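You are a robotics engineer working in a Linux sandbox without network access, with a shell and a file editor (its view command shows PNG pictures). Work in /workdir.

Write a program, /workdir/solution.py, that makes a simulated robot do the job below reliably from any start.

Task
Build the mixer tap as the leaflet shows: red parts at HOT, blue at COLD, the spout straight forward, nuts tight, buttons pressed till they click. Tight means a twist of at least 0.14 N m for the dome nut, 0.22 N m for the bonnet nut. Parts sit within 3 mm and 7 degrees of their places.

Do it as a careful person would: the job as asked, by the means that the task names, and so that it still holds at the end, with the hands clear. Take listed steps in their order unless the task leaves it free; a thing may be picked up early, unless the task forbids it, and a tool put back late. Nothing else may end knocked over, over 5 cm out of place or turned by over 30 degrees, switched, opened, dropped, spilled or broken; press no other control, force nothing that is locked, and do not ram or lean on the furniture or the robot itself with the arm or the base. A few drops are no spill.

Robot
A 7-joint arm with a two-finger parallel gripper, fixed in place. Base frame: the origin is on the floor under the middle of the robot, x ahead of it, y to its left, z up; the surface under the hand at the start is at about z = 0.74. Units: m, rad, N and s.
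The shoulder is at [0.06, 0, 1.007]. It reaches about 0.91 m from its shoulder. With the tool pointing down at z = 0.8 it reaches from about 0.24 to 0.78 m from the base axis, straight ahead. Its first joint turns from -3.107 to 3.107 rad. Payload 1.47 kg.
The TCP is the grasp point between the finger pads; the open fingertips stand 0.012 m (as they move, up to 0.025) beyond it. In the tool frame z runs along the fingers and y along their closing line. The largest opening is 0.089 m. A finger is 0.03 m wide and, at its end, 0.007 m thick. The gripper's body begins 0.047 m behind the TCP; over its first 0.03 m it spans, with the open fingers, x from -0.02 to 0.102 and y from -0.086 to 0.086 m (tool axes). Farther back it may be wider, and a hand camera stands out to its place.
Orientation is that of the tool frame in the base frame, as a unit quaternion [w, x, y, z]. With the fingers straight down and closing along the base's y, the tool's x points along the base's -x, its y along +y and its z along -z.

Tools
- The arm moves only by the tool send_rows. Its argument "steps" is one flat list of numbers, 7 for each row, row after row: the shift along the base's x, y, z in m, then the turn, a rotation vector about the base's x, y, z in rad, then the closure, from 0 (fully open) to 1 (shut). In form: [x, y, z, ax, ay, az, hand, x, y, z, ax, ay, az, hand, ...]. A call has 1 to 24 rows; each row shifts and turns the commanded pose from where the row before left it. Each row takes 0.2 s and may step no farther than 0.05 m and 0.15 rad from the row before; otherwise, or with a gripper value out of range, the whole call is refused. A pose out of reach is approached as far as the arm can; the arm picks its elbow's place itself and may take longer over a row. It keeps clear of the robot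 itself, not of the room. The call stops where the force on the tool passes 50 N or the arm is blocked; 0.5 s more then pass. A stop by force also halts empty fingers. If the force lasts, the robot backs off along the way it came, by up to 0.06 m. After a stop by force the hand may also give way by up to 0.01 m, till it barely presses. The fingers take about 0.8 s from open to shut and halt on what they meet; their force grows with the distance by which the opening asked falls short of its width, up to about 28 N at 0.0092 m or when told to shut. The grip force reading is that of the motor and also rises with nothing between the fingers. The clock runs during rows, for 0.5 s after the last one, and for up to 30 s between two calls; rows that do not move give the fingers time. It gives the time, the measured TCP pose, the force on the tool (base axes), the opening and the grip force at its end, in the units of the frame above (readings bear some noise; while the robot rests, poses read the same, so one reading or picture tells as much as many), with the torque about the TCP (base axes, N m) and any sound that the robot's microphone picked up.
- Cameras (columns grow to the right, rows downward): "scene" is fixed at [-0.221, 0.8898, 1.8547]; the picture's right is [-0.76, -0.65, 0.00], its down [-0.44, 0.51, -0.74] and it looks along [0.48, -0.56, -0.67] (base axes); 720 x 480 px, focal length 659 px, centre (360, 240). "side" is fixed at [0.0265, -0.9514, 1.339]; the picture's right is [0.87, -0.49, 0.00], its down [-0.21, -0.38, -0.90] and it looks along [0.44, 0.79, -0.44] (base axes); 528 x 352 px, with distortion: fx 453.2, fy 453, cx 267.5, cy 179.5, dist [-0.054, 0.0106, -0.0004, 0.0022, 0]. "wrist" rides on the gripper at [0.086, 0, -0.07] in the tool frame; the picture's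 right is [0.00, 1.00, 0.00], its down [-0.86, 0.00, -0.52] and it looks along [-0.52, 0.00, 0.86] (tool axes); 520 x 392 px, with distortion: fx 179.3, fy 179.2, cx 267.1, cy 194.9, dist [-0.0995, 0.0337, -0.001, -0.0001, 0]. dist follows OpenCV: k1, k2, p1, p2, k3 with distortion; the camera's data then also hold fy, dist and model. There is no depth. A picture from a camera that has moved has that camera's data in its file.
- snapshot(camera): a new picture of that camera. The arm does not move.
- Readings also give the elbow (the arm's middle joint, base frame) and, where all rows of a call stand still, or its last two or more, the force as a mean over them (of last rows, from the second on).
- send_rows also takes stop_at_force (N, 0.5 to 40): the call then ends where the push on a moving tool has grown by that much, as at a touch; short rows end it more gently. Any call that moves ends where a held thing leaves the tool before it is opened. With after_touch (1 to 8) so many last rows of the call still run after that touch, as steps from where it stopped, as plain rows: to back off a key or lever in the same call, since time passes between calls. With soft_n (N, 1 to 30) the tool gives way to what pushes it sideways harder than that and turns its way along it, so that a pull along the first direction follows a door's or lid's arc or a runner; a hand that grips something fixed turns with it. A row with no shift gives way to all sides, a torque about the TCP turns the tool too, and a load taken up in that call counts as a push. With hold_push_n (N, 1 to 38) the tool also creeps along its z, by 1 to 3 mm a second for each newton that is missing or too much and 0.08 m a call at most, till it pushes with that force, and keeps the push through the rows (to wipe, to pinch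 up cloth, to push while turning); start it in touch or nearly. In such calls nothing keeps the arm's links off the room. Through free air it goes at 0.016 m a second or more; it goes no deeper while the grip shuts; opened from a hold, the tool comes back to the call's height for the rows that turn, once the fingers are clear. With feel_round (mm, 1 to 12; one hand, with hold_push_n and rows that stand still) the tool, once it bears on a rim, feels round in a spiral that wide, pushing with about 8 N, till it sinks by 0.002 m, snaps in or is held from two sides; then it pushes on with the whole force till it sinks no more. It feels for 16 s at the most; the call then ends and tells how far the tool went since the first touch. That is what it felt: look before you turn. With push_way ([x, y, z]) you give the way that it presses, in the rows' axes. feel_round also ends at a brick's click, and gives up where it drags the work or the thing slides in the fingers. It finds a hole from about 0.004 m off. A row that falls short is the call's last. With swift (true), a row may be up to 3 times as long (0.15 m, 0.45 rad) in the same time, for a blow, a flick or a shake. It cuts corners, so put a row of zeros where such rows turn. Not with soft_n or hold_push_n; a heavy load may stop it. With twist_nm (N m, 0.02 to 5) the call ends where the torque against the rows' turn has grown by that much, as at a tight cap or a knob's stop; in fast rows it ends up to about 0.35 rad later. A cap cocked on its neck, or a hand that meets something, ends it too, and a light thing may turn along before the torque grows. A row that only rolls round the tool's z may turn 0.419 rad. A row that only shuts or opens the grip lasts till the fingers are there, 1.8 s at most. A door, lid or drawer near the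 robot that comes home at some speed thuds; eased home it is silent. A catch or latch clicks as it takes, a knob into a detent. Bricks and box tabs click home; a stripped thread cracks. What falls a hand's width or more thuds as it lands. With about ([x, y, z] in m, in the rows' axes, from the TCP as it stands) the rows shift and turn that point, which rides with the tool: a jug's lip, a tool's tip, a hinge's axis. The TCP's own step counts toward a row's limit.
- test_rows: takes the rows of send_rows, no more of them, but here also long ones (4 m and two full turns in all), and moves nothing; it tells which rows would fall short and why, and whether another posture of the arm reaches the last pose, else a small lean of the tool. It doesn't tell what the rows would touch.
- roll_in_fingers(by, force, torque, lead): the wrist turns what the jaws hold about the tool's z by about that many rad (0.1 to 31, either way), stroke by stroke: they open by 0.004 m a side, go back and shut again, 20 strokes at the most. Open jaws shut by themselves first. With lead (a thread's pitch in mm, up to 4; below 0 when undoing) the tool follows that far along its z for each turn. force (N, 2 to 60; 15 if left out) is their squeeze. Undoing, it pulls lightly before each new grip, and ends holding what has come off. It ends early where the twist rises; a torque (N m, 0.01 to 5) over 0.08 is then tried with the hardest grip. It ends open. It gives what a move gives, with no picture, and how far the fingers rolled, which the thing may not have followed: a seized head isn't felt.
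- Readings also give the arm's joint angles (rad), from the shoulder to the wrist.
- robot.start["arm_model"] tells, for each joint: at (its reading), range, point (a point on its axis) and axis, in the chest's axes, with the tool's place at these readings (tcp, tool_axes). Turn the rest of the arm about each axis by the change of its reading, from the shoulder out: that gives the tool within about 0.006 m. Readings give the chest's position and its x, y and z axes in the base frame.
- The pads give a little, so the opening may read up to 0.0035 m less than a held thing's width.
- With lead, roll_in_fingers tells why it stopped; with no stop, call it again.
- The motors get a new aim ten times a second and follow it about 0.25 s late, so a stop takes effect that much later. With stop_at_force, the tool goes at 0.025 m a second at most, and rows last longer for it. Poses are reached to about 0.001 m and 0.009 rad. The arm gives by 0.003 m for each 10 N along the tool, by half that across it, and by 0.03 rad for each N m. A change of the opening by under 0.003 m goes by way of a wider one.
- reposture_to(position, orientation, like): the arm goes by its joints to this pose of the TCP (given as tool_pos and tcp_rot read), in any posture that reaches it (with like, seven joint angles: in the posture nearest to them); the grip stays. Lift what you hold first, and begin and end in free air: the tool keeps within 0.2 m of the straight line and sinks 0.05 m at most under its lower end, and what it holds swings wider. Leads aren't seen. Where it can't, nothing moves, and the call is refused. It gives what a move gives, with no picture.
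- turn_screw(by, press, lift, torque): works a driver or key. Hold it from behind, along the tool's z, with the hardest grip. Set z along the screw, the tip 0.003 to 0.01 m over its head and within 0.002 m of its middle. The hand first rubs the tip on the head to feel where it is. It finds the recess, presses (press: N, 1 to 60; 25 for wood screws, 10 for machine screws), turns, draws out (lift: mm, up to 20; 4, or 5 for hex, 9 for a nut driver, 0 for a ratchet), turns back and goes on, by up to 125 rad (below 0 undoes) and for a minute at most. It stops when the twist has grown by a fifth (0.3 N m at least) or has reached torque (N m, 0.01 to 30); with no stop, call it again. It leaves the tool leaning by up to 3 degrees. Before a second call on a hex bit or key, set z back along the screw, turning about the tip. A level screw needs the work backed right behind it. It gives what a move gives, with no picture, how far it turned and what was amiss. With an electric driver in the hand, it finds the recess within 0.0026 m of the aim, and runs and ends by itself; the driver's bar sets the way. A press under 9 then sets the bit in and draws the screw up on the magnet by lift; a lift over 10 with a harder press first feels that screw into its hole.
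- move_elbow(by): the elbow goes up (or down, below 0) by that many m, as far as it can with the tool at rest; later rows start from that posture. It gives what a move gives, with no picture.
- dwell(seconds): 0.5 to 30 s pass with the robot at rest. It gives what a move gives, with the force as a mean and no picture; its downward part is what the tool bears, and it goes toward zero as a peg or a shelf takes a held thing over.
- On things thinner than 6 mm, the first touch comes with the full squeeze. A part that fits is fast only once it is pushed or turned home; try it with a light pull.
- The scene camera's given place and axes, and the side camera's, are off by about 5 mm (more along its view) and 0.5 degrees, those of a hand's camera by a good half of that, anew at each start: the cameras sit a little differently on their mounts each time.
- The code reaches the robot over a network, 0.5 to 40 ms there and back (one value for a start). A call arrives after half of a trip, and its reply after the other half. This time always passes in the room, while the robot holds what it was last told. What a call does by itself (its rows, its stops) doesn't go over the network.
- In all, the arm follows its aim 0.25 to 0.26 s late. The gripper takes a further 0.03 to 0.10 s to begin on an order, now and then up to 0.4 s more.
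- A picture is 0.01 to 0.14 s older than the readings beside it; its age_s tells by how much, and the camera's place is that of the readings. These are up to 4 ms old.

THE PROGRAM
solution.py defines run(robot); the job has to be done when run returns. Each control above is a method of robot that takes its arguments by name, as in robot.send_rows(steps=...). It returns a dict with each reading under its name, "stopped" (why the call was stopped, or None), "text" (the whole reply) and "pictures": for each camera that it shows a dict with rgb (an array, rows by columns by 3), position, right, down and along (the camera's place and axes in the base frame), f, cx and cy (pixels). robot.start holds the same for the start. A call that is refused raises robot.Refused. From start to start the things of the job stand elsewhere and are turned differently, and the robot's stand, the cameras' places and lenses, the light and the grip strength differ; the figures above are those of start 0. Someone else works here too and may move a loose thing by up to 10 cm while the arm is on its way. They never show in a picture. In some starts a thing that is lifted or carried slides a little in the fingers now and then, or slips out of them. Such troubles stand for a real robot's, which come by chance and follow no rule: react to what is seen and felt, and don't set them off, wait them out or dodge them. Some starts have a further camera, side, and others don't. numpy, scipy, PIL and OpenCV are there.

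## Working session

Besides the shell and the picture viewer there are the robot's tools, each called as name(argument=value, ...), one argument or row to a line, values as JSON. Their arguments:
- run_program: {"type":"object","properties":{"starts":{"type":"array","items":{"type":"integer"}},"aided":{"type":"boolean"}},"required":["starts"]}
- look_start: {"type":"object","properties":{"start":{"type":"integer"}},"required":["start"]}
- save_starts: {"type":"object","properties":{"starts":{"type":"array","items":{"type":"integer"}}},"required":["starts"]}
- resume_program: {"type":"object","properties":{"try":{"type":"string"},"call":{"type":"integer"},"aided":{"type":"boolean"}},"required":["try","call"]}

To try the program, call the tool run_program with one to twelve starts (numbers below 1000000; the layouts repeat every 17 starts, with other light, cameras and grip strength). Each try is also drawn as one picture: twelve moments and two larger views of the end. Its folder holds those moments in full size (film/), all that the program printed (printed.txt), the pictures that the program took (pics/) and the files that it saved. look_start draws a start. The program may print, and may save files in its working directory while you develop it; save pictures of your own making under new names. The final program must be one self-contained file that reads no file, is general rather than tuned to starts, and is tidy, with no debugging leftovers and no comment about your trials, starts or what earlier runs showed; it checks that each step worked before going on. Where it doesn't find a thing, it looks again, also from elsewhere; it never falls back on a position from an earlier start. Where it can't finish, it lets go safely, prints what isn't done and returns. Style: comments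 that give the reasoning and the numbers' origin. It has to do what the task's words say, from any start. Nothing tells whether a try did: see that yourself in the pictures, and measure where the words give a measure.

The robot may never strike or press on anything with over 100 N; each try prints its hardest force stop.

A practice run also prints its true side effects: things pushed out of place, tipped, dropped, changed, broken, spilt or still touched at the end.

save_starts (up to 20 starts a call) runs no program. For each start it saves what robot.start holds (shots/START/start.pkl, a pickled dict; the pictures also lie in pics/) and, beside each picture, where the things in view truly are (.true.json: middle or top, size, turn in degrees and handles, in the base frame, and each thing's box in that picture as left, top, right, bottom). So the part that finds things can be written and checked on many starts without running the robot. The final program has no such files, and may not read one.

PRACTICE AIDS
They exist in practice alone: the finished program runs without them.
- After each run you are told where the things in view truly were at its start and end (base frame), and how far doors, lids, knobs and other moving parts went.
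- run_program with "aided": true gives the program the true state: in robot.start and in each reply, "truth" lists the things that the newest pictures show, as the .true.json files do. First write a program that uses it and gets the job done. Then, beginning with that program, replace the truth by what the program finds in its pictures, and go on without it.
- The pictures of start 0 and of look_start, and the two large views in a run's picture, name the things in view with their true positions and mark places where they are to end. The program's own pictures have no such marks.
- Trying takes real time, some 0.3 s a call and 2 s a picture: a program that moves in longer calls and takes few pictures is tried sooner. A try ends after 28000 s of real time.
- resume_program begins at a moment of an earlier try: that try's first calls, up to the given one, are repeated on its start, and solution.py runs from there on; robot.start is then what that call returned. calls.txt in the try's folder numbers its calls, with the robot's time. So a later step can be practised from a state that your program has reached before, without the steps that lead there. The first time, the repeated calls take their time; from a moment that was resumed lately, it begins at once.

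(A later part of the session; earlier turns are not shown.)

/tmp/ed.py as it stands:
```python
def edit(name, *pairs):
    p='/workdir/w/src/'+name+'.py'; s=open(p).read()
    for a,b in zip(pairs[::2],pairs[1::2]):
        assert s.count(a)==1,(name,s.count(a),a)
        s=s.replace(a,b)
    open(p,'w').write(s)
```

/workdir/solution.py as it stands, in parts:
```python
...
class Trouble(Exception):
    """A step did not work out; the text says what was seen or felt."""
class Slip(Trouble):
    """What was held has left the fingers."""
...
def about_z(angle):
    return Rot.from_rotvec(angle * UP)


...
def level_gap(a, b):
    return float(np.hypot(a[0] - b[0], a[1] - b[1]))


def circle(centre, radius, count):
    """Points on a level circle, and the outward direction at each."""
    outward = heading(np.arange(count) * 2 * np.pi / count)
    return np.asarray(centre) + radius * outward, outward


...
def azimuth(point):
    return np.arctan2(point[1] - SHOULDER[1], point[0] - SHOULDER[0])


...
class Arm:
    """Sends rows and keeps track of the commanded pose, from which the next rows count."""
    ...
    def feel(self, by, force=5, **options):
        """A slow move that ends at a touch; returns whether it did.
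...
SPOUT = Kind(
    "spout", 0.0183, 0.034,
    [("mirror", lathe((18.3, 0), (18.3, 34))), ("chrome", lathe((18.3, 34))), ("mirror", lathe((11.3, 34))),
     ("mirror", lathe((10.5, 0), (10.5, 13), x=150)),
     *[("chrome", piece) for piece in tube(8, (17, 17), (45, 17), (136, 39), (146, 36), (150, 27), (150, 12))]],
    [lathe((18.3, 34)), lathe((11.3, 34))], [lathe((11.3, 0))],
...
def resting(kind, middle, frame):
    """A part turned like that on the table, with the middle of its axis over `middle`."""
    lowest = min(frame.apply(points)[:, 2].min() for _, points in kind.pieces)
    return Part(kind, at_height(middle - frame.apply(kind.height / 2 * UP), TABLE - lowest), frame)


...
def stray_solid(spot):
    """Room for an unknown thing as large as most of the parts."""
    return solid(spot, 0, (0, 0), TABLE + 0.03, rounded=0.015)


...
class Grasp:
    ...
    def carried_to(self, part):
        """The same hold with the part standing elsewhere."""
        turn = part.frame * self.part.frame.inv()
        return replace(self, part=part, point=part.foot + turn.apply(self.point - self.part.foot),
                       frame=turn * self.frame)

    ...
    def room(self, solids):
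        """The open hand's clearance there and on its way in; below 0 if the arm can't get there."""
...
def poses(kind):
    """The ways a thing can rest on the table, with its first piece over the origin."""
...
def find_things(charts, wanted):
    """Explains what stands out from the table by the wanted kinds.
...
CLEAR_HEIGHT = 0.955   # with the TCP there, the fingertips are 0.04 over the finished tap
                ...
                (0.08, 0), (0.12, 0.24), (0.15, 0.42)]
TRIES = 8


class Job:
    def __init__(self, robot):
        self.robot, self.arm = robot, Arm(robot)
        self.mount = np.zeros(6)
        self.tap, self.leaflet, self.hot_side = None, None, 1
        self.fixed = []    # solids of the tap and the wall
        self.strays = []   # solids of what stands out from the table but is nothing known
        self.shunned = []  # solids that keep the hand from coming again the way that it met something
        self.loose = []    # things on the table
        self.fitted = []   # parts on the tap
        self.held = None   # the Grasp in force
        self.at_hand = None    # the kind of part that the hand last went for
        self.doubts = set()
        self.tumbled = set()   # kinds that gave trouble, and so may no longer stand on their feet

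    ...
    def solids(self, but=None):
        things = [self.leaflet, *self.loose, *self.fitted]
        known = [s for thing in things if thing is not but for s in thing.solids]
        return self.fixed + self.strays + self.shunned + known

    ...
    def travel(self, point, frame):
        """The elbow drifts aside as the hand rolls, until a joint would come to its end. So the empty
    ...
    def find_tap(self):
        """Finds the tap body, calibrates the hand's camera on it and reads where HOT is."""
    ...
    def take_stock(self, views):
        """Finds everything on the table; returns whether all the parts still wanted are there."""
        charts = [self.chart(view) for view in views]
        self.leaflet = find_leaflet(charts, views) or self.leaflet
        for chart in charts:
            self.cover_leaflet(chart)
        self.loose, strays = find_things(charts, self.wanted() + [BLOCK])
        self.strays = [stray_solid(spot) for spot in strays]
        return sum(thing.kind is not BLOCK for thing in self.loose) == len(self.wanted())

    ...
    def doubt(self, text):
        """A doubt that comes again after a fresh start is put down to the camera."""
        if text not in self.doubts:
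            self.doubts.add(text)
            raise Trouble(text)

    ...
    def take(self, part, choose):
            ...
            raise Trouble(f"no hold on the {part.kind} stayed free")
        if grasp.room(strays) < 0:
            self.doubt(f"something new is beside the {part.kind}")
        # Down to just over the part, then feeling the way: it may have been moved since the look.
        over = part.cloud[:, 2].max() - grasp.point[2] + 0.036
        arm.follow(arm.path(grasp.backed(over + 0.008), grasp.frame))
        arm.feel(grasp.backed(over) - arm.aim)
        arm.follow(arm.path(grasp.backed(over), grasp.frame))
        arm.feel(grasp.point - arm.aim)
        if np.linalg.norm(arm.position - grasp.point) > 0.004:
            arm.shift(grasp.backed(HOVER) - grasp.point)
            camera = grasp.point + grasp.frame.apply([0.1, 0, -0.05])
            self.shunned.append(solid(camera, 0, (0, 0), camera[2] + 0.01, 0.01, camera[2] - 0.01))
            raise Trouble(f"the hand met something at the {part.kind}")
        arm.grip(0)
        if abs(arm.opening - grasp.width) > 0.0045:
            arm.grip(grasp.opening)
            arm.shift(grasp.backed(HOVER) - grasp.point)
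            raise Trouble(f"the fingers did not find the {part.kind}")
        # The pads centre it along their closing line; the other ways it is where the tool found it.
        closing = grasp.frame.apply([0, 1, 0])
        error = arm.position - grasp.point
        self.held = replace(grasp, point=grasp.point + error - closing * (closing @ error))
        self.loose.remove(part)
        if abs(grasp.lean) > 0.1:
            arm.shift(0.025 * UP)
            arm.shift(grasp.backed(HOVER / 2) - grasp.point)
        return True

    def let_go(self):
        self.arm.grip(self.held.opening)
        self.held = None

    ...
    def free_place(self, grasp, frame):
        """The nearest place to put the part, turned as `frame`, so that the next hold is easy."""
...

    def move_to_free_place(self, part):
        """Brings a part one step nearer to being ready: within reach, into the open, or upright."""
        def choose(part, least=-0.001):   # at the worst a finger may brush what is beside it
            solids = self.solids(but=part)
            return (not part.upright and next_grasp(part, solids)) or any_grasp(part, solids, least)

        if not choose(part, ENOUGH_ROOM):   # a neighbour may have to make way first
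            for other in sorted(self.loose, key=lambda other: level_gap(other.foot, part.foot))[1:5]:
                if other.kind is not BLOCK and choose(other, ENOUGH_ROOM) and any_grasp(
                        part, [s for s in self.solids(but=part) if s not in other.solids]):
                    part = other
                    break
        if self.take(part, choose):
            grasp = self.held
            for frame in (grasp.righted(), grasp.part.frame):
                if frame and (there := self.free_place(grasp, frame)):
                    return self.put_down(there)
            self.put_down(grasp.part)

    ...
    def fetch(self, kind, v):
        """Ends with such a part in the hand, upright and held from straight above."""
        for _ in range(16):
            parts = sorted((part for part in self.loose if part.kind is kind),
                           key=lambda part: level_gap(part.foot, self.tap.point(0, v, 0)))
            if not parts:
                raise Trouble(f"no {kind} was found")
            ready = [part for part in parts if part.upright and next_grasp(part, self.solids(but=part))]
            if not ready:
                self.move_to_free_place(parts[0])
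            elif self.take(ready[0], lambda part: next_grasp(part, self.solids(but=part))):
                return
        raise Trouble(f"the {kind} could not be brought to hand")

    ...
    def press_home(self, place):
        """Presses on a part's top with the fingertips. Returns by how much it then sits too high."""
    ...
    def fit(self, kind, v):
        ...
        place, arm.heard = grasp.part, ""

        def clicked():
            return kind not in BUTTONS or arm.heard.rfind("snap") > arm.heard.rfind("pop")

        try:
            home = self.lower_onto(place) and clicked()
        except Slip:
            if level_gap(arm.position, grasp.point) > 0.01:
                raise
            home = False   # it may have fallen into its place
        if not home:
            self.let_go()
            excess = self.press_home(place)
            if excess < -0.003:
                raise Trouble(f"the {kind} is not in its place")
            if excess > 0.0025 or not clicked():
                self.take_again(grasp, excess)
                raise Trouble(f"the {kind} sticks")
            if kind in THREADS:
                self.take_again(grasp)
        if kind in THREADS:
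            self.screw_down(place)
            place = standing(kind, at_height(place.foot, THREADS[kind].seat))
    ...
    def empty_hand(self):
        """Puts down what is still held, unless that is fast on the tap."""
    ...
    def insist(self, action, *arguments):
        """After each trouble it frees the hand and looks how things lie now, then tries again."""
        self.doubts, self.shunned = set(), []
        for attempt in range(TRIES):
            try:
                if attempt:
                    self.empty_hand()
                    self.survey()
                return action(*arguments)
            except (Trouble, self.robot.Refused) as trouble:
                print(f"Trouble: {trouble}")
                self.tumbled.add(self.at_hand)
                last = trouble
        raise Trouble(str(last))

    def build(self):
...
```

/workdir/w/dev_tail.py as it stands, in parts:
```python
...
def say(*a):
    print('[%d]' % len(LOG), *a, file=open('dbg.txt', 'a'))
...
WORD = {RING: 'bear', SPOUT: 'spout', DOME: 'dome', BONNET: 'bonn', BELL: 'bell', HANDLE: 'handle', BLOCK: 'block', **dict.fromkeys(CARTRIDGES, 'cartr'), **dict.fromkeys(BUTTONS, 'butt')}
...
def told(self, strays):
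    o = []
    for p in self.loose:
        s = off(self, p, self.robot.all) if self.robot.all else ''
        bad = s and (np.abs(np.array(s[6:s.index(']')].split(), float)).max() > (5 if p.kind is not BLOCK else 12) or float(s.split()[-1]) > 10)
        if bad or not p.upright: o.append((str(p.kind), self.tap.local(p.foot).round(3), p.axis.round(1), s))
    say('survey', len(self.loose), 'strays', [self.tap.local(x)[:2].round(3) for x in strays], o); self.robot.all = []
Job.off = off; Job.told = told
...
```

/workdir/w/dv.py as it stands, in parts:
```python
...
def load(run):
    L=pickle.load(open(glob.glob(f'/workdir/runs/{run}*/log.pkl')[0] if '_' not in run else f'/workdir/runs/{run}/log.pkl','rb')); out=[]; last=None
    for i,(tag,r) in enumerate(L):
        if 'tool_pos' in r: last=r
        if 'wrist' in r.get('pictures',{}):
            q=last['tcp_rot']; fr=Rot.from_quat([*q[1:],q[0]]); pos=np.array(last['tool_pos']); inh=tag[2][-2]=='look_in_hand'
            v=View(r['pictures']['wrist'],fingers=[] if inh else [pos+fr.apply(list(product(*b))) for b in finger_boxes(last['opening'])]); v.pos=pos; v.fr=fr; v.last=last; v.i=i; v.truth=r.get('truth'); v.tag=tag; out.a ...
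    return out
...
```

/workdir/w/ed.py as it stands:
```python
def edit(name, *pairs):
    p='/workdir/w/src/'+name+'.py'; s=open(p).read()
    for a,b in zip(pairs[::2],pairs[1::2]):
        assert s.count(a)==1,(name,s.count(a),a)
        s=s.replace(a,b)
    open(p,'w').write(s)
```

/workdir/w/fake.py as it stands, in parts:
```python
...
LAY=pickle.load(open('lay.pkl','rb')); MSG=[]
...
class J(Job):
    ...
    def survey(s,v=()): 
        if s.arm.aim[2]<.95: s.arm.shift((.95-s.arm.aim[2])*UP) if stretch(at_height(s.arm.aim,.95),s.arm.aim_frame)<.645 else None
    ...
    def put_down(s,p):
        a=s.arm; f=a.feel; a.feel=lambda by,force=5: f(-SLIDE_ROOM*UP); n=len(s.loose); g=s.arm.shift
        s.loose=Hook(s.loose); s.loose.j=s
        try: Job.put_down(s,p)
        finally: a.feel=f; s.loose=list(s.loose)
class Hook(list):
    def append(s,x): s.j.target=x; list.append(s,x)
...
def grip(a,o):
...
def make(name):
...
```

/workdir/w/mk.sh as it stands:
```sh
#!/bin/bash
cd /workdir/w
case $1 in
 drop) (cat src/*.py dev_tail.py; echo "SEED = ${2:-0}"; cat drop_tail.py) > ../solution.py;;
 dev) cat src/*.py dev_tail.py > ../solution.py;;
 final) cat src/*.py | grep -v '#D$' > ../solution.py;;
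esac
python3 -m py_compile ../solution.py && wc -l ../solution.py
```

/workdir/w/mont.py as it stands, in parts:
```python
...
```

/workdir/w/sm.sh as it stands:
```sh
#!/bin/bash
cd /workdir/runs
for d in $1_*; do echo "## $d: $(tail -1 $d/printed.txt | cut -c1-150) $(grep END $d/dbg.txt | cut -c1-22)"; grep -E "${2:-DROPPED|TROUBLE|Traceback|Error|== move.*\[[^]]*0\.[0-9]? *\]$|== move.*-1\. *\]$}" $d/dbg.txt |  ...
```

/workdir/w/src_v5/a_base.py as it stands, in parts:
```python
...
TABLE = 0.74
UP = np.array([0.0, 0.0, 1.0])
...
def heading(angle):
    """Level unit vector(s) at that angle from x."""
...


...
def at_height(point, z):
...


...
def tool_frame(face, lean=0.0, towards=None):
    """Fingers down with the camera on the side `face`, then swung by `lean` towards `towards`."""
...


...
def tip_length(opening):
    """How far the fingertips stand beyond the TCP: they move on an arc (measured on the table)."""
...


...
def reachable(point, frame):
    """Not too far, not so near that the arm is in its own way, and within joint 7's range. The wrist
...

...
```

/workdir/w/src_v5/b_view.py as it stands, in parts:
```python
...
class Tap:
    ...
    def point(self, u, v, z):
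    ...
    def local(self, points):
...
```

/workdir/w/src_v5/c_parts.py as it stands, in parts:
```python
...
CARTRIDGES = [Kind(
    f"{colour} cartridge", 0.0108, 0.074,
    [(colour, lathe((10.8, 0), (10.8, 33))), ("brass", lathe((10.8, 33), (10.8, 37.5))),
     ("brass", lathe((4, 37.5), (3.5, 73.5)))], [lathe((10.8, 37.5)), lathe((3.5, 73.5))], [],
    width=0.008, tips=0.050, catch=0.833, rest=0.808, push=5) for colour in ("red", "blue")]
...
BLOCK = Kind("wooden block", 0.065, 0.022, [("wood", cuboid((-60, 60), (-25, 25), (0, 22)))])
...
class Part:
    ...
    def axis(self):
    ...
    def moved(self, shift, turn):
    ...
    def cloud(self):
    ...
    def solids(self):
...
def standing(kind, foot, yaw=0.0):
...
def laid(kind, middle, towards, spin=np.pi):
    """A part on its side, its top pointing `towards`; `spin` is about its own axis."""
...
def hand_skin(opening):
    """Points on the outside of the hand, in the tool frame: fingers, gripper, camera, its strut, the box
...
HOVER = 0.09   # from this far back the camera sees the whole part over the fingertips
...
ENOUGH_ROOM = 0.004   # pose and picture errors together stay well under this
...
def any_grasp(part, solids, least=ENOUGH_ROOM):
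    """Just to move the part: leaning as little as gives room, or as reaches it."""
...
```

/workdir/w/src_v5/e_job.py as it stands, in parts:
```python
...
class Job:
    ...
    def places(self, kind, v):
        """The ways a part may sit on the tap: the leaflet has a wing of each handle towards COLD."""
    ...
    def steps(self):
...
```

```bash
cd /workdir/w; ls -d src_v*; diff -r src src_v5 && echo same; cat dv.py | head -30; cat /tmp/a.py
```

```text
src_v1
src_v2
src_v3
src_v4
src_v5
same
import sys,pickle,glob,json,numpy as np,cv2
np.set_printoptions(suppress=True,linewidth=200,precision=4)
import types
S=types.ModuleType('S'); sys.modules['S']=S
exec(compile(''.join(open(f).read() for f in sorted(glob.glob('/workdir/w/src/*.py'))),'/workdir/w/all.py','exec'),S.__dict__)
open('/workdir/w/all.py','w').write(''.join(open(f).read() for f in sorted(glob.glob('/workdir/w/src/*.py'))))
globals().update({k:v for k,v in S.__dict__.items() if not k.startswith('__')})
from mont import mont
S.say=say=print
def load(run):
    L=pickle.load(open(glob.glob(f'/workdir/runs/{run}*/log.pkl')[0] if '_' not in run else f'/workdir/runs/{run}/log.pkl','rb')); out=[]; last=None
    for i,(tag,r) in enumerate(L):
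        if 'tool_pos' in r: last=r
        if 'wrist' in r.get('pictures',{}):
            q=last['tcp_rot']; fr=Rot.from_quat([*q[1:],q[0]]); pos=np.array(last['tool_pos']); inh=tag[2][-2]=='look_in_hand'
            v=View(r['pictures']['wrist'],fingers=[] if inh else [pos+fr.apply(list(product(*b))) for b in finger_boxes(last['opening'])]); v.pos=pos; v.fr=fr; v.last=last; v.i=i; v.truth=r.get('truth'); v.tag=tag; out.append(v)
    return out
def crop(v,P,half,scale,pts=None,col=(255,0,255)):
    u,w=v.project(P); M=np.array([[scale,0,(half-u)*scale],[0,scale,(half-w)*scale]])
    im=cv2.warpAffine(np.ascontiguousarray(v.picture['rgb'][...,::-1]),M,(int(2*half*scale),)*2,flags=cv2.INTER_CUBIC)
    if pts is not None:
        for a,b in (v.project(pts)-[u,w]+half)*scale:
            if abs(a)<1e4 and abs(b)<1e4: cv2.circle(im,(int(a*16),int(b*16)),12,col,-1,cv2.LINE_AA,4)
    return im
def loadm(run):
    import os
    f=f'/tmp/cache_{run}.pkl'; V=load(run)
    if os.path.exists(f): mid,yaw,mount=pickle.load(open(f,'rb'))
    else:
        tap,mount,_=fit_tap(V[:4],spot_board(V[1:4])); mid,yaw=tap.middle,tap.yaw
import pickle,sys,numpy as np
L=pickle.load(open(sys.argv[1]+'/log.pkl','rb'))
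for i in range(int(sys.argv[2]),int(sys.argv[3])):
    c,r=L[i]
    if 'tool_pos' not in r: print(i,c[0]); continue
    print(i,c[0],c[1],c[2][-2:],r['tool_pos'],'F',r['ft_force'],'op',r['opening'],'J',r['joint angles'],r['stopped'],[l[:200] for l in r['text'].split('\n') if not l.startswith(('time','tool_pos','tcp','ft_f','moment','opening','grasp','joint','elbow','chest','picture'))][:int(sys.argv[4]) if len(sys.argv)>4 else 0])
```

```bash
cd /workdir/runs; ls 031_start206 031_start206/film; cat 031_start206/printed.txt; python3 - <<'E'
import json,glob
for f in sorted(glob.glob('/workdir/runs/031_start206/pics/*wrist.json'))[14:26]:
    d=json.load(open(f)); print(f[-16:],[round(x,3) for x in d['position']])
E
```

```text
031_start206:
calls.txt
film
film.png
pics
printed.txt
solution.py

031_start206/film:
00_0s.png
01_23s.png
02_72s.png
03_110s.png
04_166s.png
05_209s.png
06_265s.png
07_329s.png
08_427s.png
09_609s.png
10_755s.png
11_920s.png
Trouble: the fingers did not find the bearing ring
Trouble: a part slipped out of the fingers
Trouble: no red cartridge was found
Trouble: no red cartridge was found
Trouble: no red cartridge was found
Trouble: no red cartridge was found
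Trouble: no red cartridge was found
Trouble: no red cartridge was found
Trouble: no red cartridge was found
Stopped: no red cartridge was found. Not done: red cartridge, blue cartridge, bonnet nut, bonnet nut, bell cover, bell cover, handle, handle, red button, blue button.
s/037_wrist.json [0.379, -0.029, 0.934]
s/053_wrist.json [0.386, 0.436, 0.925]
s/063_wrist.json [0.418, 0.389, 1.05]
s/065_wrist.json [0.418, 0.148, 1.05]
s/068_wrist.json [0.423, -0.092, 1.047]
s/070_wrist.json [0.424, -0.33, 1.048]
s/072_wrist.json [0.702, -0.389, 1.049]
s/075_wrist.json [0.669, -0.211, 1.05]
s/077_wrist.json [0.631, 0.029, 1.049]
s/079_wrist.json [0.67, 0.27, 1.05]
s/081_wrist.json [0.7, 0.451, 1.049]
s/084_wrist.json [0.386, 0.379, 0.927]
```

```bash
cd /workdir/w; ./sm.sh 030 2>&1 | cut -c1-130 | head -90
```

```text
## 030_start40: Stopped: the hand has no room at the red cartridge. Not done: red cartridge, blue cartridge, bonnet nut, bonnet nu
[139] DROPPED red cartridge [-0.001 0.076 0.932]
[145] TROUBLE the red cartridge is not in its place thud
[199] == move red cartridge [0.087 0.006 0.751] [0.8 0.6 0. ]
[199] TROUBLE the hand has no room at the red cartridge thud
[253] == move red cartridge [0.087 0.006 0.751] [0.8 0.6 0. ]
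[253] TROUBLE the hand has no room at the red cartridge thud
[309] == move red cartridge [0.087 0.006 0.751] [0.8 0.6 0. ]
[311] TROUBLE something new is beside the red cartridge thud
[347] == move red cartridge [0.087 0.006 0.751] [0.8 0.6 0. ]
[347] TROUBLE the hand has no room at the red cartridge thud
[403] == move red cartridge [0.087 0.006 0.751] [0.8 0.6 0. ]
[403] TROUBLE the hand has no room at the red cartridge thud
[457] == move red cartridge [0.087 0.004 0.751] [0.8 0.6 0. ]
[457] TROUBLE the hand has no room at the red cartridge thud
[513] == move red cartridge [0.087 0.006 0.751] [0.8 0.6 0. ]
[513] TROUBLE the hand has no room at the red cartridge thud
## 030_start42: Stopped: no handle was found. Not done: handle, red button, blue button. [770] END time 1175.6 
[49] DROPPED dome nut [-0.234 -0.035 0.86 ]
[49] TROUBLE dropped on purpose 
[95] DROPPED spout [-0.049 -0.227 0.892]
[95] TROUBLE dropped on purpose thud
[323] DROPPED bell cover [ 0.025 -0.102 0.927]
[340] DROPPED handle [-0.117 -0.198 0.918]
[340] TROUBLE dropped on purpose thud
[391] TROUBLE the handle is not in its place 
[445] TROUBLE no handle was found 
[499] TROUBLE no handle was found 
[553] TROUBLE no handle was found 
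[607] TROUBLE no handle was found 
[661] TROUBLE no handle was found 
[715] TROUBLE no handle was found 
[769] TROUBLE no handle was found 
## 030_start43: Stopped: the handle is not where it was. Not done: spout, dome nut, red cartridge, blue cartridge, bonnet nut, bon
[40] DROPPED handle [-0.177 -0.076 0.871]
[40] TROUBLE dropped on purpose thud
[86] DROPPED blue cartridge [-0.095 0.035 0.905]
[86] TROUBLE dropped on purpose thud
[124] == move blue cartridge [-0.092 -0.018 0.751] [-0.3 -0.9 0. ]
[165] TROUBLE the hand has no room at the spout 
[201] TROUBLE the hand has no room at the spout 
[257] TROUBLE the handle is not where it was 
[298] TROUBLE the handle is not where it was 
[337] TROUBLE the handle is not where it was 
[376] TROUBLE the handle is not where it was 
[412] TROUBLE the hand has no room at the spout 
[451] TROUBLE the handle is not where it was 
## 030_start52: Stopped: the hand has no room at the blue cartridge. Not done: blue cartridge, bonnet nut, bonnet nut, bell cover,
[37] TROUBLE the fingers did not find the handle 
[76] DROPPED bearing ring [ 0.025 -0.041 0.91 ]
[76] TROUBLE dropped on purpose 
[162] DROPPED dome nut [-0.091 -0.121 0.899]
[162] TROUBLE dropped on purpose thud
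[182] == move dome nut [-0.037 -0.205 0.761] [-0. -0. -1.]
[193] == move dome nut [-0.025 -0.28 0.761] [-0. -0. -1.]
[202] TROUBLE a part slipped out of the fingers thud
[224] == move dome nut [-0.02 -0.273 0.761] [ 0. -0. -1.]
[238] == move dome nut [-0.066 -0.359 0.756] [-0.2 1. -0. ]
[339] DROPPED blue cartridge [-0.04 -0.004 0.979]
[345] TROUBLE the blue cartridge is not in its place thud
[363] == move blue cartridge [-0.072 0.024 0.751] [-0.9 -0.5 0. ]
[363] TROUBLE the hand has no room at the blue cartridge thud
[381] == move blue cartridge [-0.072 0.024 0.751] [-0.9 -0.5 0. ]
[381] TROUBLE the hand has no room at the blue cartridge thud
[399] == move blue cartridge [-0.072 0.024 0.751] [-0.9 -0.5 0. ]
[399] TROUBLE the hand has no room at the blue cartridge thud
[417] == move blue cartridge [-0.072 0.024 0.751] [-0.9 -0.5 0. ]
[417] TROUBLE the hand has no room at the blue cartridge thud
[435] == move blue cartridge [-0.072 0.024 0.751] [-0.9 -0.5 0. ]
[435] TROUBLE the hand has no room at the blue cartridge thud
[453] == move blue cartridge [-0.072 0.024 0.751] [-0.9 -0.5 0. ]
[453] TROUBLE the hand has no room at the blue cartridge thud
[471] == move blue cartridge [-0.072 0.024 0.751] [-0.9 -0.5 0. ]
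[471] TROUBLE the hand has no room at the blue cartridge thud
## 030_start53: Trouble: the hand has no room at the bell cover 
[61] TROUBLE a part slipped out of the fingers 
[161] TROUBLE the red cartridge has slid in the fingers 
[318] DROPPED bell cover [-0.129 0.039 0.927]
[318] TROUBLE dropped on purpose thud
[336] == move bell cover [-0.169 0.064 0.765] [-0.7 0.7 0. ]
[346] TROUBLE a part slipped out of the fingers thud
[382] == move bell cover [ 0.223 -0.122 0.765] [0.5 0.9 0. ]
[382] TROUBLE the hand has no room at the bell cover thudthud, thud, thud, thud
[418] == move bell cover [ 0.221 -0.122 0.765] [0.5 0.9 0. ]
[418] TROUBLE the hand has no room at the bell cover thudthud, thud, thud, thud
[454] == move bell cover [ 0.223 -0.122 0.765] [0.5 0.9 0. ]
[454] TROUBLE the hand has no room at the bell cover thudthud, thud, thud, thud
[490] == move bell cover [ 0.223 -0.122 0.765] [0.5 0.9 0. ]
[490] TROUBLE the hand has no room at the bell cover thudthud, thud, thud, thud
## 030_start54: Stopped: the hand has no room at the red button. Not done: red button, blue button. [693] END time 1040.2 
```

```bash
cd /workdir/w; cat > /tmp/e1.py <<'E'
from ed import edit
edit('c_parts',
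'''def clearance(points, solids):
    """The least distance from any of the points to any of the solids."""''',
'''def clearance(points, solids, within=0.03):
    """The least distance from any of the points to any of the solids; sure only up to `within`."""''',
'''        span = np.hypot(half_u, half_v) + rounded + 0.03''',
'''        span = np.hypot(half_u, half_v) + rounded + within''',
'''TABLE_U, TABLE_V = (-0.30, 0.40), 0.62''',
'''def openness(place, solids):
    """How far the nearest things are from a place, at the height of the fingers and of the gripper."""
    return sum(min(clearance(at_height(place, TABLE + z), solids, far), far) for z, far in ((0.01, 0.07), (0.1, 0.09)))


def pushers(cloud, towards, solids):
    """Poses of the shut hand behind a thing, from which it can push it that way; the plainest first."""
    way, aside = heading(towards), heading(towards + np.pi / 2)
    floor, top = cloud[:, 2].min(), cloud[:, 2].max()
    quarters = np.radians([0, 90, 180, 270])
    for lean in (0.0, 0.3, 0.6, 0.9):
        for swing, roll in product(towards + np.radians(np.arange(0, 360 if lean else 1, 45)), quarters):
            frame = tool_frame(swing + roll, lean, swing)
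            skin = frame.apply(hand_skin(0.0))
            tip, height = tip_length(0) * frame.apply(UP), floor + 0.003 - skin[:, 2].min()
            behind = (cloud @ way).min() - (skin[skin[:, 2] + height < top + 0.004] @ way).max() - 0.005
            # The fingertips' broad side still meets the thing's middle if it is this far off centre.
            for off in (0, 0.01, -0.01) if abs(frame.apply([1, 0, 0]) @ aside) > 0.8 else (0,):
                start = behind * way + ((cloud.mean(0) - tip) @ aside + off) * aside + height * UP
                back = start - HOVER * frame.apply(UP)
                way_in = [*np.linspace(start, back, 4), back + 0.04 * UP, back + 0.08 * UP]
                if (reachable(start, frame) and reachable(back, frame) and tip[2] - skin[:, 2].min() < 0.02
                        and all(clearance(point + skin, solids) > ENOUGH_ROOM - 0.001 for point in way_in)):
                    yield start, frame


def best_push(cloud, solids, tap):
    """The push that brings a thing farthest into the open: the tool's start, its frame and its shift."""
    middle, best = at_height(cloud.mean(0), cloud[:, 2].min() + 0.005), (-np.inf, None)
    nearest = min(clearance(middle, solids) - 0.001, 0.02)
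    ways = []
    for towards in tap.yaw + np.radians(np.arange(0, 360, 15)):
        shifts = list(takewhile(
            lambda shift: clearance(middle + shift, solids) > nearest and tap.local(middle + shift)[0] > TABLE_U[0] + 0.12,
            np.arange(0.02, 0.21, 0.02)[:, None] * heading(towards)))
        merits = [openness(middle + shift, solids) - 0.1 * np.linalg.norm(shift) for shift in shifts]
        ways.append((max(merits, default=-np.inf), towards, shifts, merits))
    for most, towards, shifts, merits in sorted(ways, key=lambda way: -way[0]):
        for start, frame in pushers(cloud, towards, solids) if most > best[0] + 0.003 else ():
            skin = frame.apply(hand_skin(0.0))
            for shift, merit in zip(shifts, merits):
                end = start + shift + 0.005 * heading(towards)
                back = end - HOVER * frame.apply(UP)
                if not (reachable(end, frame) and reachable(back, frame) and all(
                        clearance(point + skin, solids) > ENOUGH_ROOM - 0.001 for point in np.linspace(end, back, 3))):
                    break
                if merit > best[0] + 0.003:
                    best = (merit, (start, frame, end - start))
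            if most <= best[0] + 0.003:
                break
    return best[1]


TABLE_U, TABLE_V = (-0.30, 0.40), 0.62''')
edit('a_base','from itertools import product','from itertools import product, takewhile')
E
python3 /tmp/e1.py
cat > cov.py <<'E'
from fake import *
import random
rng=np.random.default_rng(int(sys.argv[1])); names=list(LAY); stats=[]
for n in range(int(sys.argv[2])):
    name=names[rng.integers(len(names))]; j=make(name); steps=j.steps(); k=rng.integers(2,13); kind,v=steps[k]
    j.fitted=[j.places(a,b)[0] for a,b in steps[:k]]
    for a,_ in steps[:k+1]: j.loose.remove(next(p for p in j.loose if p.kind is a))
    j.loose=[p for p in j.loose if abs(j.tap.local(p.foot)[1])>.2 or p.kind is BLOCK or rng.random()<.4]
    while 1:
        mid=j.tap.point(rng.uniform(-.1,.1) if rng.random()<.85 else rng.uniform(.1,.25),rng.uniform(-.18,.18),0)
        part=laid(kind,mid,rng.uniform(0,6.3)) if rng.random()<.6 or kind in CARTRIDGES else standing(kind,at_height(mid,TABLE),rng.uniform(0,6.3))
        if clearance(part.cloud,j.solids())>0: break
    sol=j.solids(); t0=time.time(); hist=[]; p0=j.tap.local(part.cloud.mean(0)).round(3)[:2]
    for it in range(5):
        if any_grasp(part,sol): break
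        P=best_push(part.cloud,sol,j.tap)
        if not P: hist.append('NONE'); break
        s,f,sh=P; hist.append((tuple(j.tap.local(part.cloud.mean(0)+sh).round(3)[:2].tolist()),round(float(np.arccos(min(1,-f.apply(UP)[2]))),1)))
        part=part.moved(sh*(1-.005/np.linalg.norm(sh)),Rot.identity())
    else: hist.append('LOOP')
    stats.append(len(hist) if not hist or not isinstance(hist[-1],str) else -1)
    if hist: print(name,kind,'lying'*part.lying,p0,hist,'%.0fs'%(time.time()-t0),flush=True)
print(np.unique(stats,return_counts=True))
E
(timeout 280 python3 cov.py 1 70 > /tmp/c1.txt 2>&1 & timeout 280 python3 cov.py 2 70 > /tmp/c2.txt 2>&1; wait); cat /tmp/c1.txt /tmp/c2.txt | cut -c1-170
```

```text
Traceback (most recent call last):
  File "/workdir/w/cov.py", line 22, in <module>
    if hist: print(name,kind,'lying'*part.lying,p0,hist,'%.0fs'%(time.time()-t0),flush=True)
                             ~~~~~~~^~~~~~~~~~~
TypeError: can't multiply sequence by non-int of type 'numpy.bool'
Traceback (most recent call last):
  File "/workdir/w/cov.py", line 22, in <module>
    if hist: print(name,kind,'lying'*part.lying,p0,hist,'%.0fs'%(time.time()-t0),flush=True)
                             ~~~~~~~^~~~~~~~~~~
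TypeError: can't multiply sequence by non-int of type 'numpy.bool'
```

```bash
cd /workdir/w; sed -i "s/'lying'\*part.lying/'lying'*int(part.lying)/" cov.py; export OMP_NUM_THREADS=1 OPENBLAS_NUM_THREADS=1; (timeout 200 python3 cov.py 1 60 > /tmp/c1.txt 2>&1 & timeout 200 python3 cov.py 2 60 > /tmp/c2.txt 2>&1; wait); cat /tmp/c1.txt /tmp/c2.txt | cut -c1-170
```

```text
016_start27 bonnet nut lying [-0.051 -0.157] [((-0.029, -0.196), 0.9)] 1s
016_start26 bell cover lying [-0.079  0.001] [((-0.091, -0.042), 0.9), ((-0.122, 0.019), 0.6), ((-0.142, 0.054), 0.9), ((-0.117, 0.088), 0.9)] 5s
016_start22 blue button  [0.07  0.038] [((0.087, -0.025), 0.3)] 2s
016_start22 bonnet nut lying [-0.059  0.064] [((-0.059, 0.039), 0.3), ((-0.059, 0.019), 0.6), 'NONE'] 3s
016_start20 bonnet nut  [-0.093 -0.025] [((-0.126, 0.031), 0.9)] 2s
016_start32 handle lying [-0.068 -0.08 ] [((-0.074, -0.056), 0.3), ((-0.079, -0.036), 0.3), ((-0.078, 0.044), 0.9), ((-0.095, -0.024), 0.6), ((-0.136, 0.054), 0.9), 'LOOP
016_start26 blue button  [-0.027 -0.159] [((-0.128, -0.186), 0.6)] 1s
016_start21 dome nut lying [0.066 0.085] [((0.088, 0.003), 0.3), ((0.099, -0.014), 0.0)] 1s
016_start20 dome nut lying [ 0.077 -0.109] [((0.045, -0.23), 0.0)] 0s
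016_start29 dome nut lying [-0.086 -0.049] [((-0.103, -0.031), 0.3), ((-0.121, -0.022), 0.3), ((-0.177, 0.036), 0.9), ((-0.1, 0.075), 0.3), ((-0.104, 0.047), 0.6), 'LOOP'
016_start23 bonnet nut  [-0.074 -0.062] [((-0.086, -0.041), 0.3), ((-0.126, 0.028), 0.9)] 3s
016_start21 red cartridge lying [0.072 0.149] [((-0.071, 0.232), 0.0)] 0s
016_start32 blue cartridge lying [-0.079  0.007] [((-0.079, 0.052), 0.9), ((-0.092, 0.026), 0.3)] 2s
015_start0 dome nut  [-0.08   0.005] [((-0.08, 0.03), 0.6), ((-0.092, -0.019), 0.6), ((-0.103, -0.036), 0.9), ((-0.125, -0.025), 0.3), ((-0.096, -0.032), 0.6), 'LOOP'] 6s
016_start18 handle lying [0.069 0.076] [((0.069, 0.201), 0.3)] 1s
016_start21 bonnet nut lying [ 0.07  -0.021] [((0.092, -0.103), 0.6)] 1s
016_start32 dome nut lying [ 0.048 -0.155] [((-0.012, -0.215), 0.3)] 0s
016_start23 handle lying [0.064 0.109] [((0.064, 0.194), 0.3)] 1s
016_start29 red cartridge lying [ 0.083 -0.031] [((0.083, -0.216), 0.0)] 0s
016_start25 blue button lying [-0.075 -0.103] [((-0.127, -0.194), 0.6)] 0s
(array([-1,  0,  1,  2,  4]), array([ 4, 40, 12,  3,  1]))
016_start28 blue cartridge lying [ 0.084 -0.01 ] [((0.09, -0.034), 0.3), ((0.089, -0.005), 0.0), ((0.089, 0.015), 0.0), ((0.089, 0.035), 0.0), ((0.089, 0.215), 0.0), 'LOO
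016_start23 red cartridge lying [0.079 0.042] [((0.102, 0.003), 0.3)] 1s
015_start13 handle lying [-0.063  0.037] [((-0.063, 0.012), 0.9), 'NONE'] 2s
016_start23 dome nut lying [-0.092 -0.043] [((-0.114, -0.03), 0.3), ((-0.135, -0.033), 0.6), ((-0.112, -0.05), 0.6), ((-0.141, -0.047), 0.3), ((-0.113, -0.086), 0.9), 'LO
016_start32 red button  [0.065 0.017] ['NONE'] 1s
015_start2 bell cover lying [-0.047  0.164] [((-0.129, 0.186), 0.6)] 0s
016_start18 bonnet nut  [0.07  0.097] [((0.118, -0.082), 0.0)] 1s
015_start0 handle lying [-0.078  0.132] [((-0.141, 0.116), 0.6)] 0s
016_start27 bell cover lying [0.106 0.019] [((0.095, -0.024), 0.3), ((0.096, -0.224), 0.0)] 0s
016_start24 bonnet nut lying [0.086 0.057] [((0.119, 0.178), 0.0)] 0s
016_start28 red button lying [-0.089  0.052] [((-0.141, 0.142), 0.6)] 0s
016_start32 bonnet nut lying [ 0.059 -0.17 ] [((0.026, -0.226), 0.3)] 0s
016_start26 dome nut lying [-0.066 -0.13 ] [((-0.14, -0.088), 0.3)] 0s
016_start22 red cartridge lying [-0.071  0.118] [((-0.117, 0.072), 0.3)] 1s
015_start0 dome nut  [-0.068  0.066] [((-0.095, 0.167), 0.6)] 1s
016_start20 blue button  [ 0.056 -0.005] [((0.056, -0.21), 0.3)] 2s
015_start2 handle lying [0.034 0.161] [((0.116, 0.183), 0.6)] 0s
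016_start22 handle  [ 0.07  -0.038] [((0.07, -0.223), 0.3)] 1s
016_start21 red button lying [ 0.083 -0.069] [((0.083, -0.234), 0.6)] 0s
016_start32 bonnet nut  [0.079 0.015] ['NONE'] 0s
016_start20 blue button lying [-0.07  -0.125] [((-0.098, -0.226), 0.3)] 1s
016_start32 dome nut  [-0.028  0.161] [((-0.049, 0.148), 0.3)] 1s
016_start18 handle lying [-0.087  0.001] [((-0.099, 0.045), 0.9), ((-0.15, -0.051), 0.9), ((-0.125, -0.085), 0.9)] 3s
(array([-1,  0,  1,  2,  3]), array([ 5, 37, 16,  1,  1]))
```

```bash
cd /workdir/w; cat > /tmp/e2.py <<'E'
from ed import edit
edit('c_parts',
'''    if part.lying:
        faces = np.arctan2(*part.axis[1::-1]) + np.array([np.pi, 0])''',
'''    if part.lying:   # across its axis, or a short part also by its ends
        faces = np.arctan2(*part.axis[1::-1]) + np.radians([180, 0] if kind in CARTRIDGES else [180, 0, 90, -90])''',
'''            where[2] = max(part.cloud[across > across.max() - 1e-4, 2].mean() - 0.008, TABLE + 0.002)''',
'''            widest = part.cloud[across > across.max() - 1e-4, 2].mean()
            where[2] = max(min(widest, where[2] + 0.01) - 0.008, TABLE + 0.002)''',
'''((0.01, 0.07), (0.1, 0.09)))''','''((0.01, 0.07), (0.1, 0.11)))''',
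'''    for lean in (0.0, 0.3, 0.6, 0.9):
        for swing, roll in product(towards + np.radians(np.arange(0, 360 if lean else 1, 45)), quarters):''',
'''    for lean in (0.0, 0.3, 0.6, 0.9, 1.1):
        for swing, roll in product(towards + np.radians(np.arange(0, 360 if lean else 1, 30)), quarters):''')
E
python3 /tmp/e2.py; sed -i 's/range(5)/range(7)/; s/if not P: hist.append(.NONE.); break/if not P: hist.append("NONE" if not any_grasp(part,sol,-.001) else 0); break/' cov.py; export OMP_NUM_THREADS=1 OPENBLAS_NUM_THREADS=1; (timeout 200 python3 cov.py 1 60 > /tmp/c1.txt 2>&1 & timeout 200 python3 cov.py 2 60 > /tmp/c2.txt 2>&1; wait); cat /tmp/c1.txt /tmp/c2.txt | grep -E '\), \(\(|NONE|array' | cut -c1-250
```

```text
016_start22 bonnet nut lying [-0.059  0.064] [((-0.059, 0.039), 0.3), ((-0.059, 0.019), 0.3), ((-0.059, -0.021), 0.9), ((-0.059, 0.009), 0.6), ((-0.059, -0.021), 0.9), ((-0.059, 0.009), 0.6), ((-0.059, -0.021), 0.9), 'LOOP'] 15s
016_start32 handle lying [-0.068 -0.08 ] [((-0.08, -0.058), 0.3), ((-0.15, 0.063), 1.1)] 4s
016_start29 dome nut lying [-0.086 -0.049] [((-0.113, 0.053), 1.1), ((-0.094, 0.066), 0.9), ((-0.097, 0.037), 0.6), ((-0.08, 0.06), 1.1)] 8s
016_start32 blue cartridge lying [-0.079  0.007] [((-0.096, -0.055), 0.9), ((-0.077, -0.068), 1.1), ((-0.087, -0.041), 0.3), ((-0.064, -0.058), 0.6), ((-0.075, -0.031), 0.3), ((-0.08, -0.012), 0.3), ((-0.095, 0.046), 0.9), 'LOOP'] 13s
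(array([-1,  0,  1,  2,  4]), array([ 2, 42, 14,  1,  1]))
016_start28 blue cartridge lying [ 0.084 -0.01 ] [((0.09, -0.034), 0.3), ((0.089, -0.005), 0.0), ((0.089, 0.015), 0.0), ((0.089, 0.035), 0.0), ((0.089, 0.215), 0.0)] 0s
015_start13 handle lying [-0.063  0.037] [((-0.063, 0.012), 0.3), ((-0.063, 0.042), 0.9), ((-0.063, 0.012), 0.3), ((-0.063, 0.042), 0.9), ((-0.063, 0.012), 0.3), ((-0.063, 0.042), 0.9), ((-0.063, 0.012), 0.3), 'LOOP'] 17s
016_start23 dome nut lying [-0.092 -0.043] [((-0.145, 0.048), 1.1), ((-0.12, 0.083), 0.6)] 3s
016_start32 red button  [0.065 0.017] ['NONE'] 2s
016_start32 bonnet nut  [0.079 0.015] ['NONE'] 1s
(array([-1,  0,  1,  2,  5]), array([ 3, 41, 14,  1,  1]))
```

```bash
cd /workdir/w; cat > /tmp/e3.py <<'E'
from ed import edit
edit('e_job',
'''TRIES = 8
''','''TRIES, LIKE_TRIES = 10, 5   # for one step; and those of them that may end in the same trouble
''',
'''        self.doubts = set()
        self.tumbled''','''        self.troubles = []     # those of the present step
        self.misses = 0        # how often in this step the fingers failed to get hold
        self.tumbled''',
'''        if text not in self.doubts:
            self.doubts.add(text)
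            raise Trouble(text)''','''        if text not in self.troubles:
            raise Trouble(text)''',
'''        self.strays = []   # solids of what stands out from the table but is nothing known
''','''        self.strays = []   # places of what stands out from the table but is nothing known
''',
'''        return self.fixed + self.strays + self.shunned + known''',
'''        return self.fixed + [stray_solid(spot) for spot in self.strays] + self.shunned + known''',
'''        self.loose, strays = find_things(charts, self.wanted() + [BLOCK])
        self.strays = [stray_solid(spot) for spot in strays]
        self.told(strays)  #D''','''        self.loose, self.strays = find_things(charts, self.wanted() + [BLOCK])
        self.told(self.strays)  #D''',
'''        arm.feel(grasp.point - arm.aim)
        if np.linalg.norm''','''        arm.feel(grasp.point - arm.aim)
        self.misses += 1
        if np.linalg.norm''',
'''        self.loose.remove(part)
        if abs(grasp.lean)''','''        self.loose.remove(part)
        self.misses = 0
        if abs(grasp.lean)''',
'''    def move_to_free_place(self, part):
''','''    def push_out(self, cloud, solids):
        """Pushes a thing into the open with the shut fingers; returns whether there was a way to."""
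        arm, push = self.arm, best_push(cloud, solids, self.tap)
        say('== push', self.tap.local(cloud.mean(0)).round(3), push and (self.tap.local(cloud.mean(0) + push[2]).round(3), push[1].apply(UP).round(2)))  #D
        if not push:
            return False
        start, frame, shift = push
        back = -HOVER * frame.apply(UP)
        arm.grip(0.002)
        self.travel(start + back, frame)
        arm.feel(start - arm.aim, 3)   # should they come down on the thing, they drag it along
        say('   down', ((arm.position - start) * 1e3).round(1))  #D
        arm.feel(shift, 8)
        say('   pushed', ((arm.position - start - shift) * 1e3).round(1), arm.heard)  #D
        arm.feel(-0.004 * shift / np.linalg.norm(shift) + 0.002 * UP)
        arm.shift(back)
        return True

    def push_part(self, part):
        self.tumbled.add(part.kind)
        pushed = self.push_out(part.cloud, self.solids(but=part))
        if pushed:
            self.survey()
        return pushed

    def push_stray(self):
        """A part that is half hidden or propped up is not known for what it is; in the open it will be."""
        first = min(self.strays, key=lambda spot: level_gap(spot, self.tap.middle))
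        near = [spot for spot in self.strays if level_gap(spot, first) < 0.06]
        self.strays = [spot for spot in self.strays if level_gap(spot, first) >= 0.06]
        cloud = np.vstack([circle(at_height(spot, z), 0.018, 8)[0] for spot in near for z in (TABLE, TABLE + 0.03)])
        solids = self.solids()
        self.strays += near
        self.push_out(cloud, solids)

    def move_to_free_place(self, part):
''',
'''                    part = other
                    break
''','''                    part = other
                    break
            else:
                if self.push_part(part):
                    return
''',
'''            if not parts:
                raise Trouble(f"no {kind} was found")
''','''            if not parts:
                if self.strays:
                    self.push_stray()
                raise Trouble(f"no {kind} was found")
''',
'''            if not ready:
                self.move_to_free_place(parts[0])
''','''            if self.misses > 1:   # it does not lie as it seems to; a push settles it anew
                self.misses = 0
                self.push_part((ready or parts)[0])
            elif not ready:
                self.move_to_free_place(parts[0])
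''',
'''            if level_gap(arm.position, grasp.point) > 0.01:
                raise
            home = False   # it may have fallen into its place
        if not home:
            self.let_go()
            excess = self.press_home(place)
            if excess < -0.003:
''','''            if level_gap(arm.position, grasp.point) > 0.07:
                raise
            home = False   # it may have fallen into its place
            self.let_go()
            self.travel(at_height(grasp.point, CLEAR_HEIGHT), grasp.frame)
        if not home:
            if self.held:
                self.let_go()
            excess = self.press_home(place)
            if excess < -0.0015:
''',
'''        self.doubts, self.shunned = set(), []
        for attempt in range(TRIES):
            try:
                if attempt:
''','''        self.troubles, self.shunned, self.misses = [], [], 0
        while True:
            try:
                if self.troubles:
''',
'''                last = trouble
        raise Trouble(str(last))
''','''                self.troubles.append(str(trouble))
                if len(self.troubles) == TRIES or self.troubles.count(str(trouble)) == LIKE_TRIES:
                    raise
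''')
E
python3 /tmp/e3.py
python3 - <<'E'
s=open('/workdir/w/dev_tail.py').read()
s=s.replace("""    say('survey', len""","""    for t in self.robot.all:
        ks = [k for k, w in WORD.items() if w in t['name'] and k is not BLOCK]
        if ks and 'tap' != t['name'] and not any(p.kind in ks and np.linalg.norm((p.cloud.min(0) + p.cloud.max(0)) / 2 - t['centre']) < (.03 if p.kind is SPOUT else .014) for p in self.loose + self.fitted):
            say('  UNSEEN', t['name'], self.tap.local(t['centre']).round(3), t['tilt'])
    say('survey', len""")
open('/workdir/w/dev_tail.py','w').write(s)
E
cat > stress_tail.py <<'E'

# drop every part near its place; take it again and put it aside
class Got(Exception): pass
_follow = Arm.follow; DROP = dict(on=False, rng=None, job=None, gone=[], stop=False)
def follow(self, legs):
    job, rng = DROP['job'], DROP['rng']
    if DROP['on'] and job.held and 'lower_onto' in [f.name for f in traceback.extract_stack()]:
        DROP['on'] = False; poses = [p for leg in legs for p in leg]; d = rng.uniform(.005, .085)
        n = next(i for i, p in enumerate(poses) if level_gap(p[0], poses[-1][0]) < d)
        if n > 0:
            a, b = (level_gap(poses[i][0], poses[-1][0]) for i in (n - 1, n)); t = (a - d) / (a - b)
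            poses.insert(n, (poses[n - 1][0] * (1 - t) + poses[n][0] * t, poses[n][1]))
        _follow(self, [poses[:n + 1]]); self.grip(job.held.width + .012); self.grip(0)
        say('DROPPED', job.held.part.kind, job.tap.local(poses[n][0]).round(3)); DROP['stop'] = job.held.part.kind not in CARTRIDGES
        raise Slip('dropped on purpose')
    return _follow(self, legs)
Arm.follow = follow
_take = Job.take
def take(self, part, choose):
    ok = _take(self, part, choose)
    if ok and DROP['stop'] and part.kind is DROP['kind']: raise Got
    return ok
Job.take = take
_wanted = Job.wanted
def wanted(self):
    w = _wanted(self)
    for k in DROP['gone']:
        if k in w: w.remove(k)
    return w
Job.wanted = wanted
_fetch = Job.fetch
def fetch(self, kind, v):
    if DROP['stop'] and sum(p.kind is kind for p in self.loose) < self.wanted().count(kind):
        keep = [p for p in self.loose if p.kind is kind and p.upright and abs(self.tap.local(p.foot)[1]) > .2]
        if len(keep) == sum(p.kind is kind for p in self.loose):
            if self.strays: self.push_stray()
            raise Trouble('no %s was found' % kind)
    return _fetch(self, kind, v)
Job.fetch = fetch
def build(self):
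    global LIKE_TRIES
    LIKE_TRIES = 3
    DROP['job'] = self; DROP['rng'] = np.random.default_rng(int(abs(self.robot.start['joint angles'][0]) * 1e4) + SEED)
    self.insist(self.survey, self.find_tap()); self.insist(self.clear_the_way)
    self.screw_down = lambda place: None
    for i, (kind, v) in enumerate(self.steps()):
        if i >= 5 and i % 2 == 0 and not any(p.kind is kind and p.upright for p in self.loose): continue
        DROP.update(on=i >= 3, stop=False, kind=kind); n = len(self.fitted)
        try:
            self.insist(self.fit, kind, v); say('RESULT fitted', kind)
            if i >= 5: DROP['gone'].append(kind); self.fixed += self.fitted.pop().solids
        except Got:
            say('RESULT got', kind, self.tap.local(self.held.part.foot).round(3))
            DROP['stop'] = False
            try:
                there = self.free_place(self.held, self.held.part.frame) or self.held.part
                far = [q for q in [self.tap.point(u, s * w, TABLE) for w in (.45, .38, .3) for u in (-.2, -.12, -.04, .04) for s in (np.sign(v),)] if clearance(q + .005 * UP, self.solids(), .1) > .06]
                for q in far:
                    t = resting(kind, q, about_z(azimuth(q) - azimuth(self.held.part.foot)) * self.held.part.frame)
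                    if self.held.carried_to(t).room(self.solids()) > .005: there = t; break
                self.put_down(there)
            except Trouble as e: say('aside', e); self.empty_hand(); self.survey()
        except Trouble as e:
            say('RESULT FAILED', kind, e); DROP['stop'] = False
            if i < 3: raise
            self.empty_hand()
            if 'was found' in str(e): DROP['gone'].append(kind)
Job.build = build
E
sed -i 's|^ dev) | stress) (cat src/*.py dev_tail.py; echo "SEED = ${2:-0}"; cat stress_tail.py) > ../solution.py;;\n dev) |' mk.sh; cp ../solution.py final_v5.py; bash mk.sh stress 1; timeout 100 python3 fake.py 016_start21 016_start22 | cut -c1-200
```

```text
2049 ../solution.py
016_start21 ok rows 741 cpu 5 worst  moves ['bell cover [-0.189 -0.011  0.74 ] [0. 0. 1.]', 'handle [-0.098 -0.001  0.74 ] [0. 0. 1.]', 'spout [ 0.061 -0.23   0.74 ] [0. 0. 1.]', 'bell cover [-0.192 -
016_start22 ok rows 675 cpu 5 worst  moves ['bell cover [-0.209  0.021  0.74 ] [0. 0. 1.]', 'dome nut [-0.116 -0.058  0.74 ] [0. 0. 1.]', 'red cartridge [0.128 0.319 0.74 ] [0. 0. 1.]', 'handle [ 0.08
```

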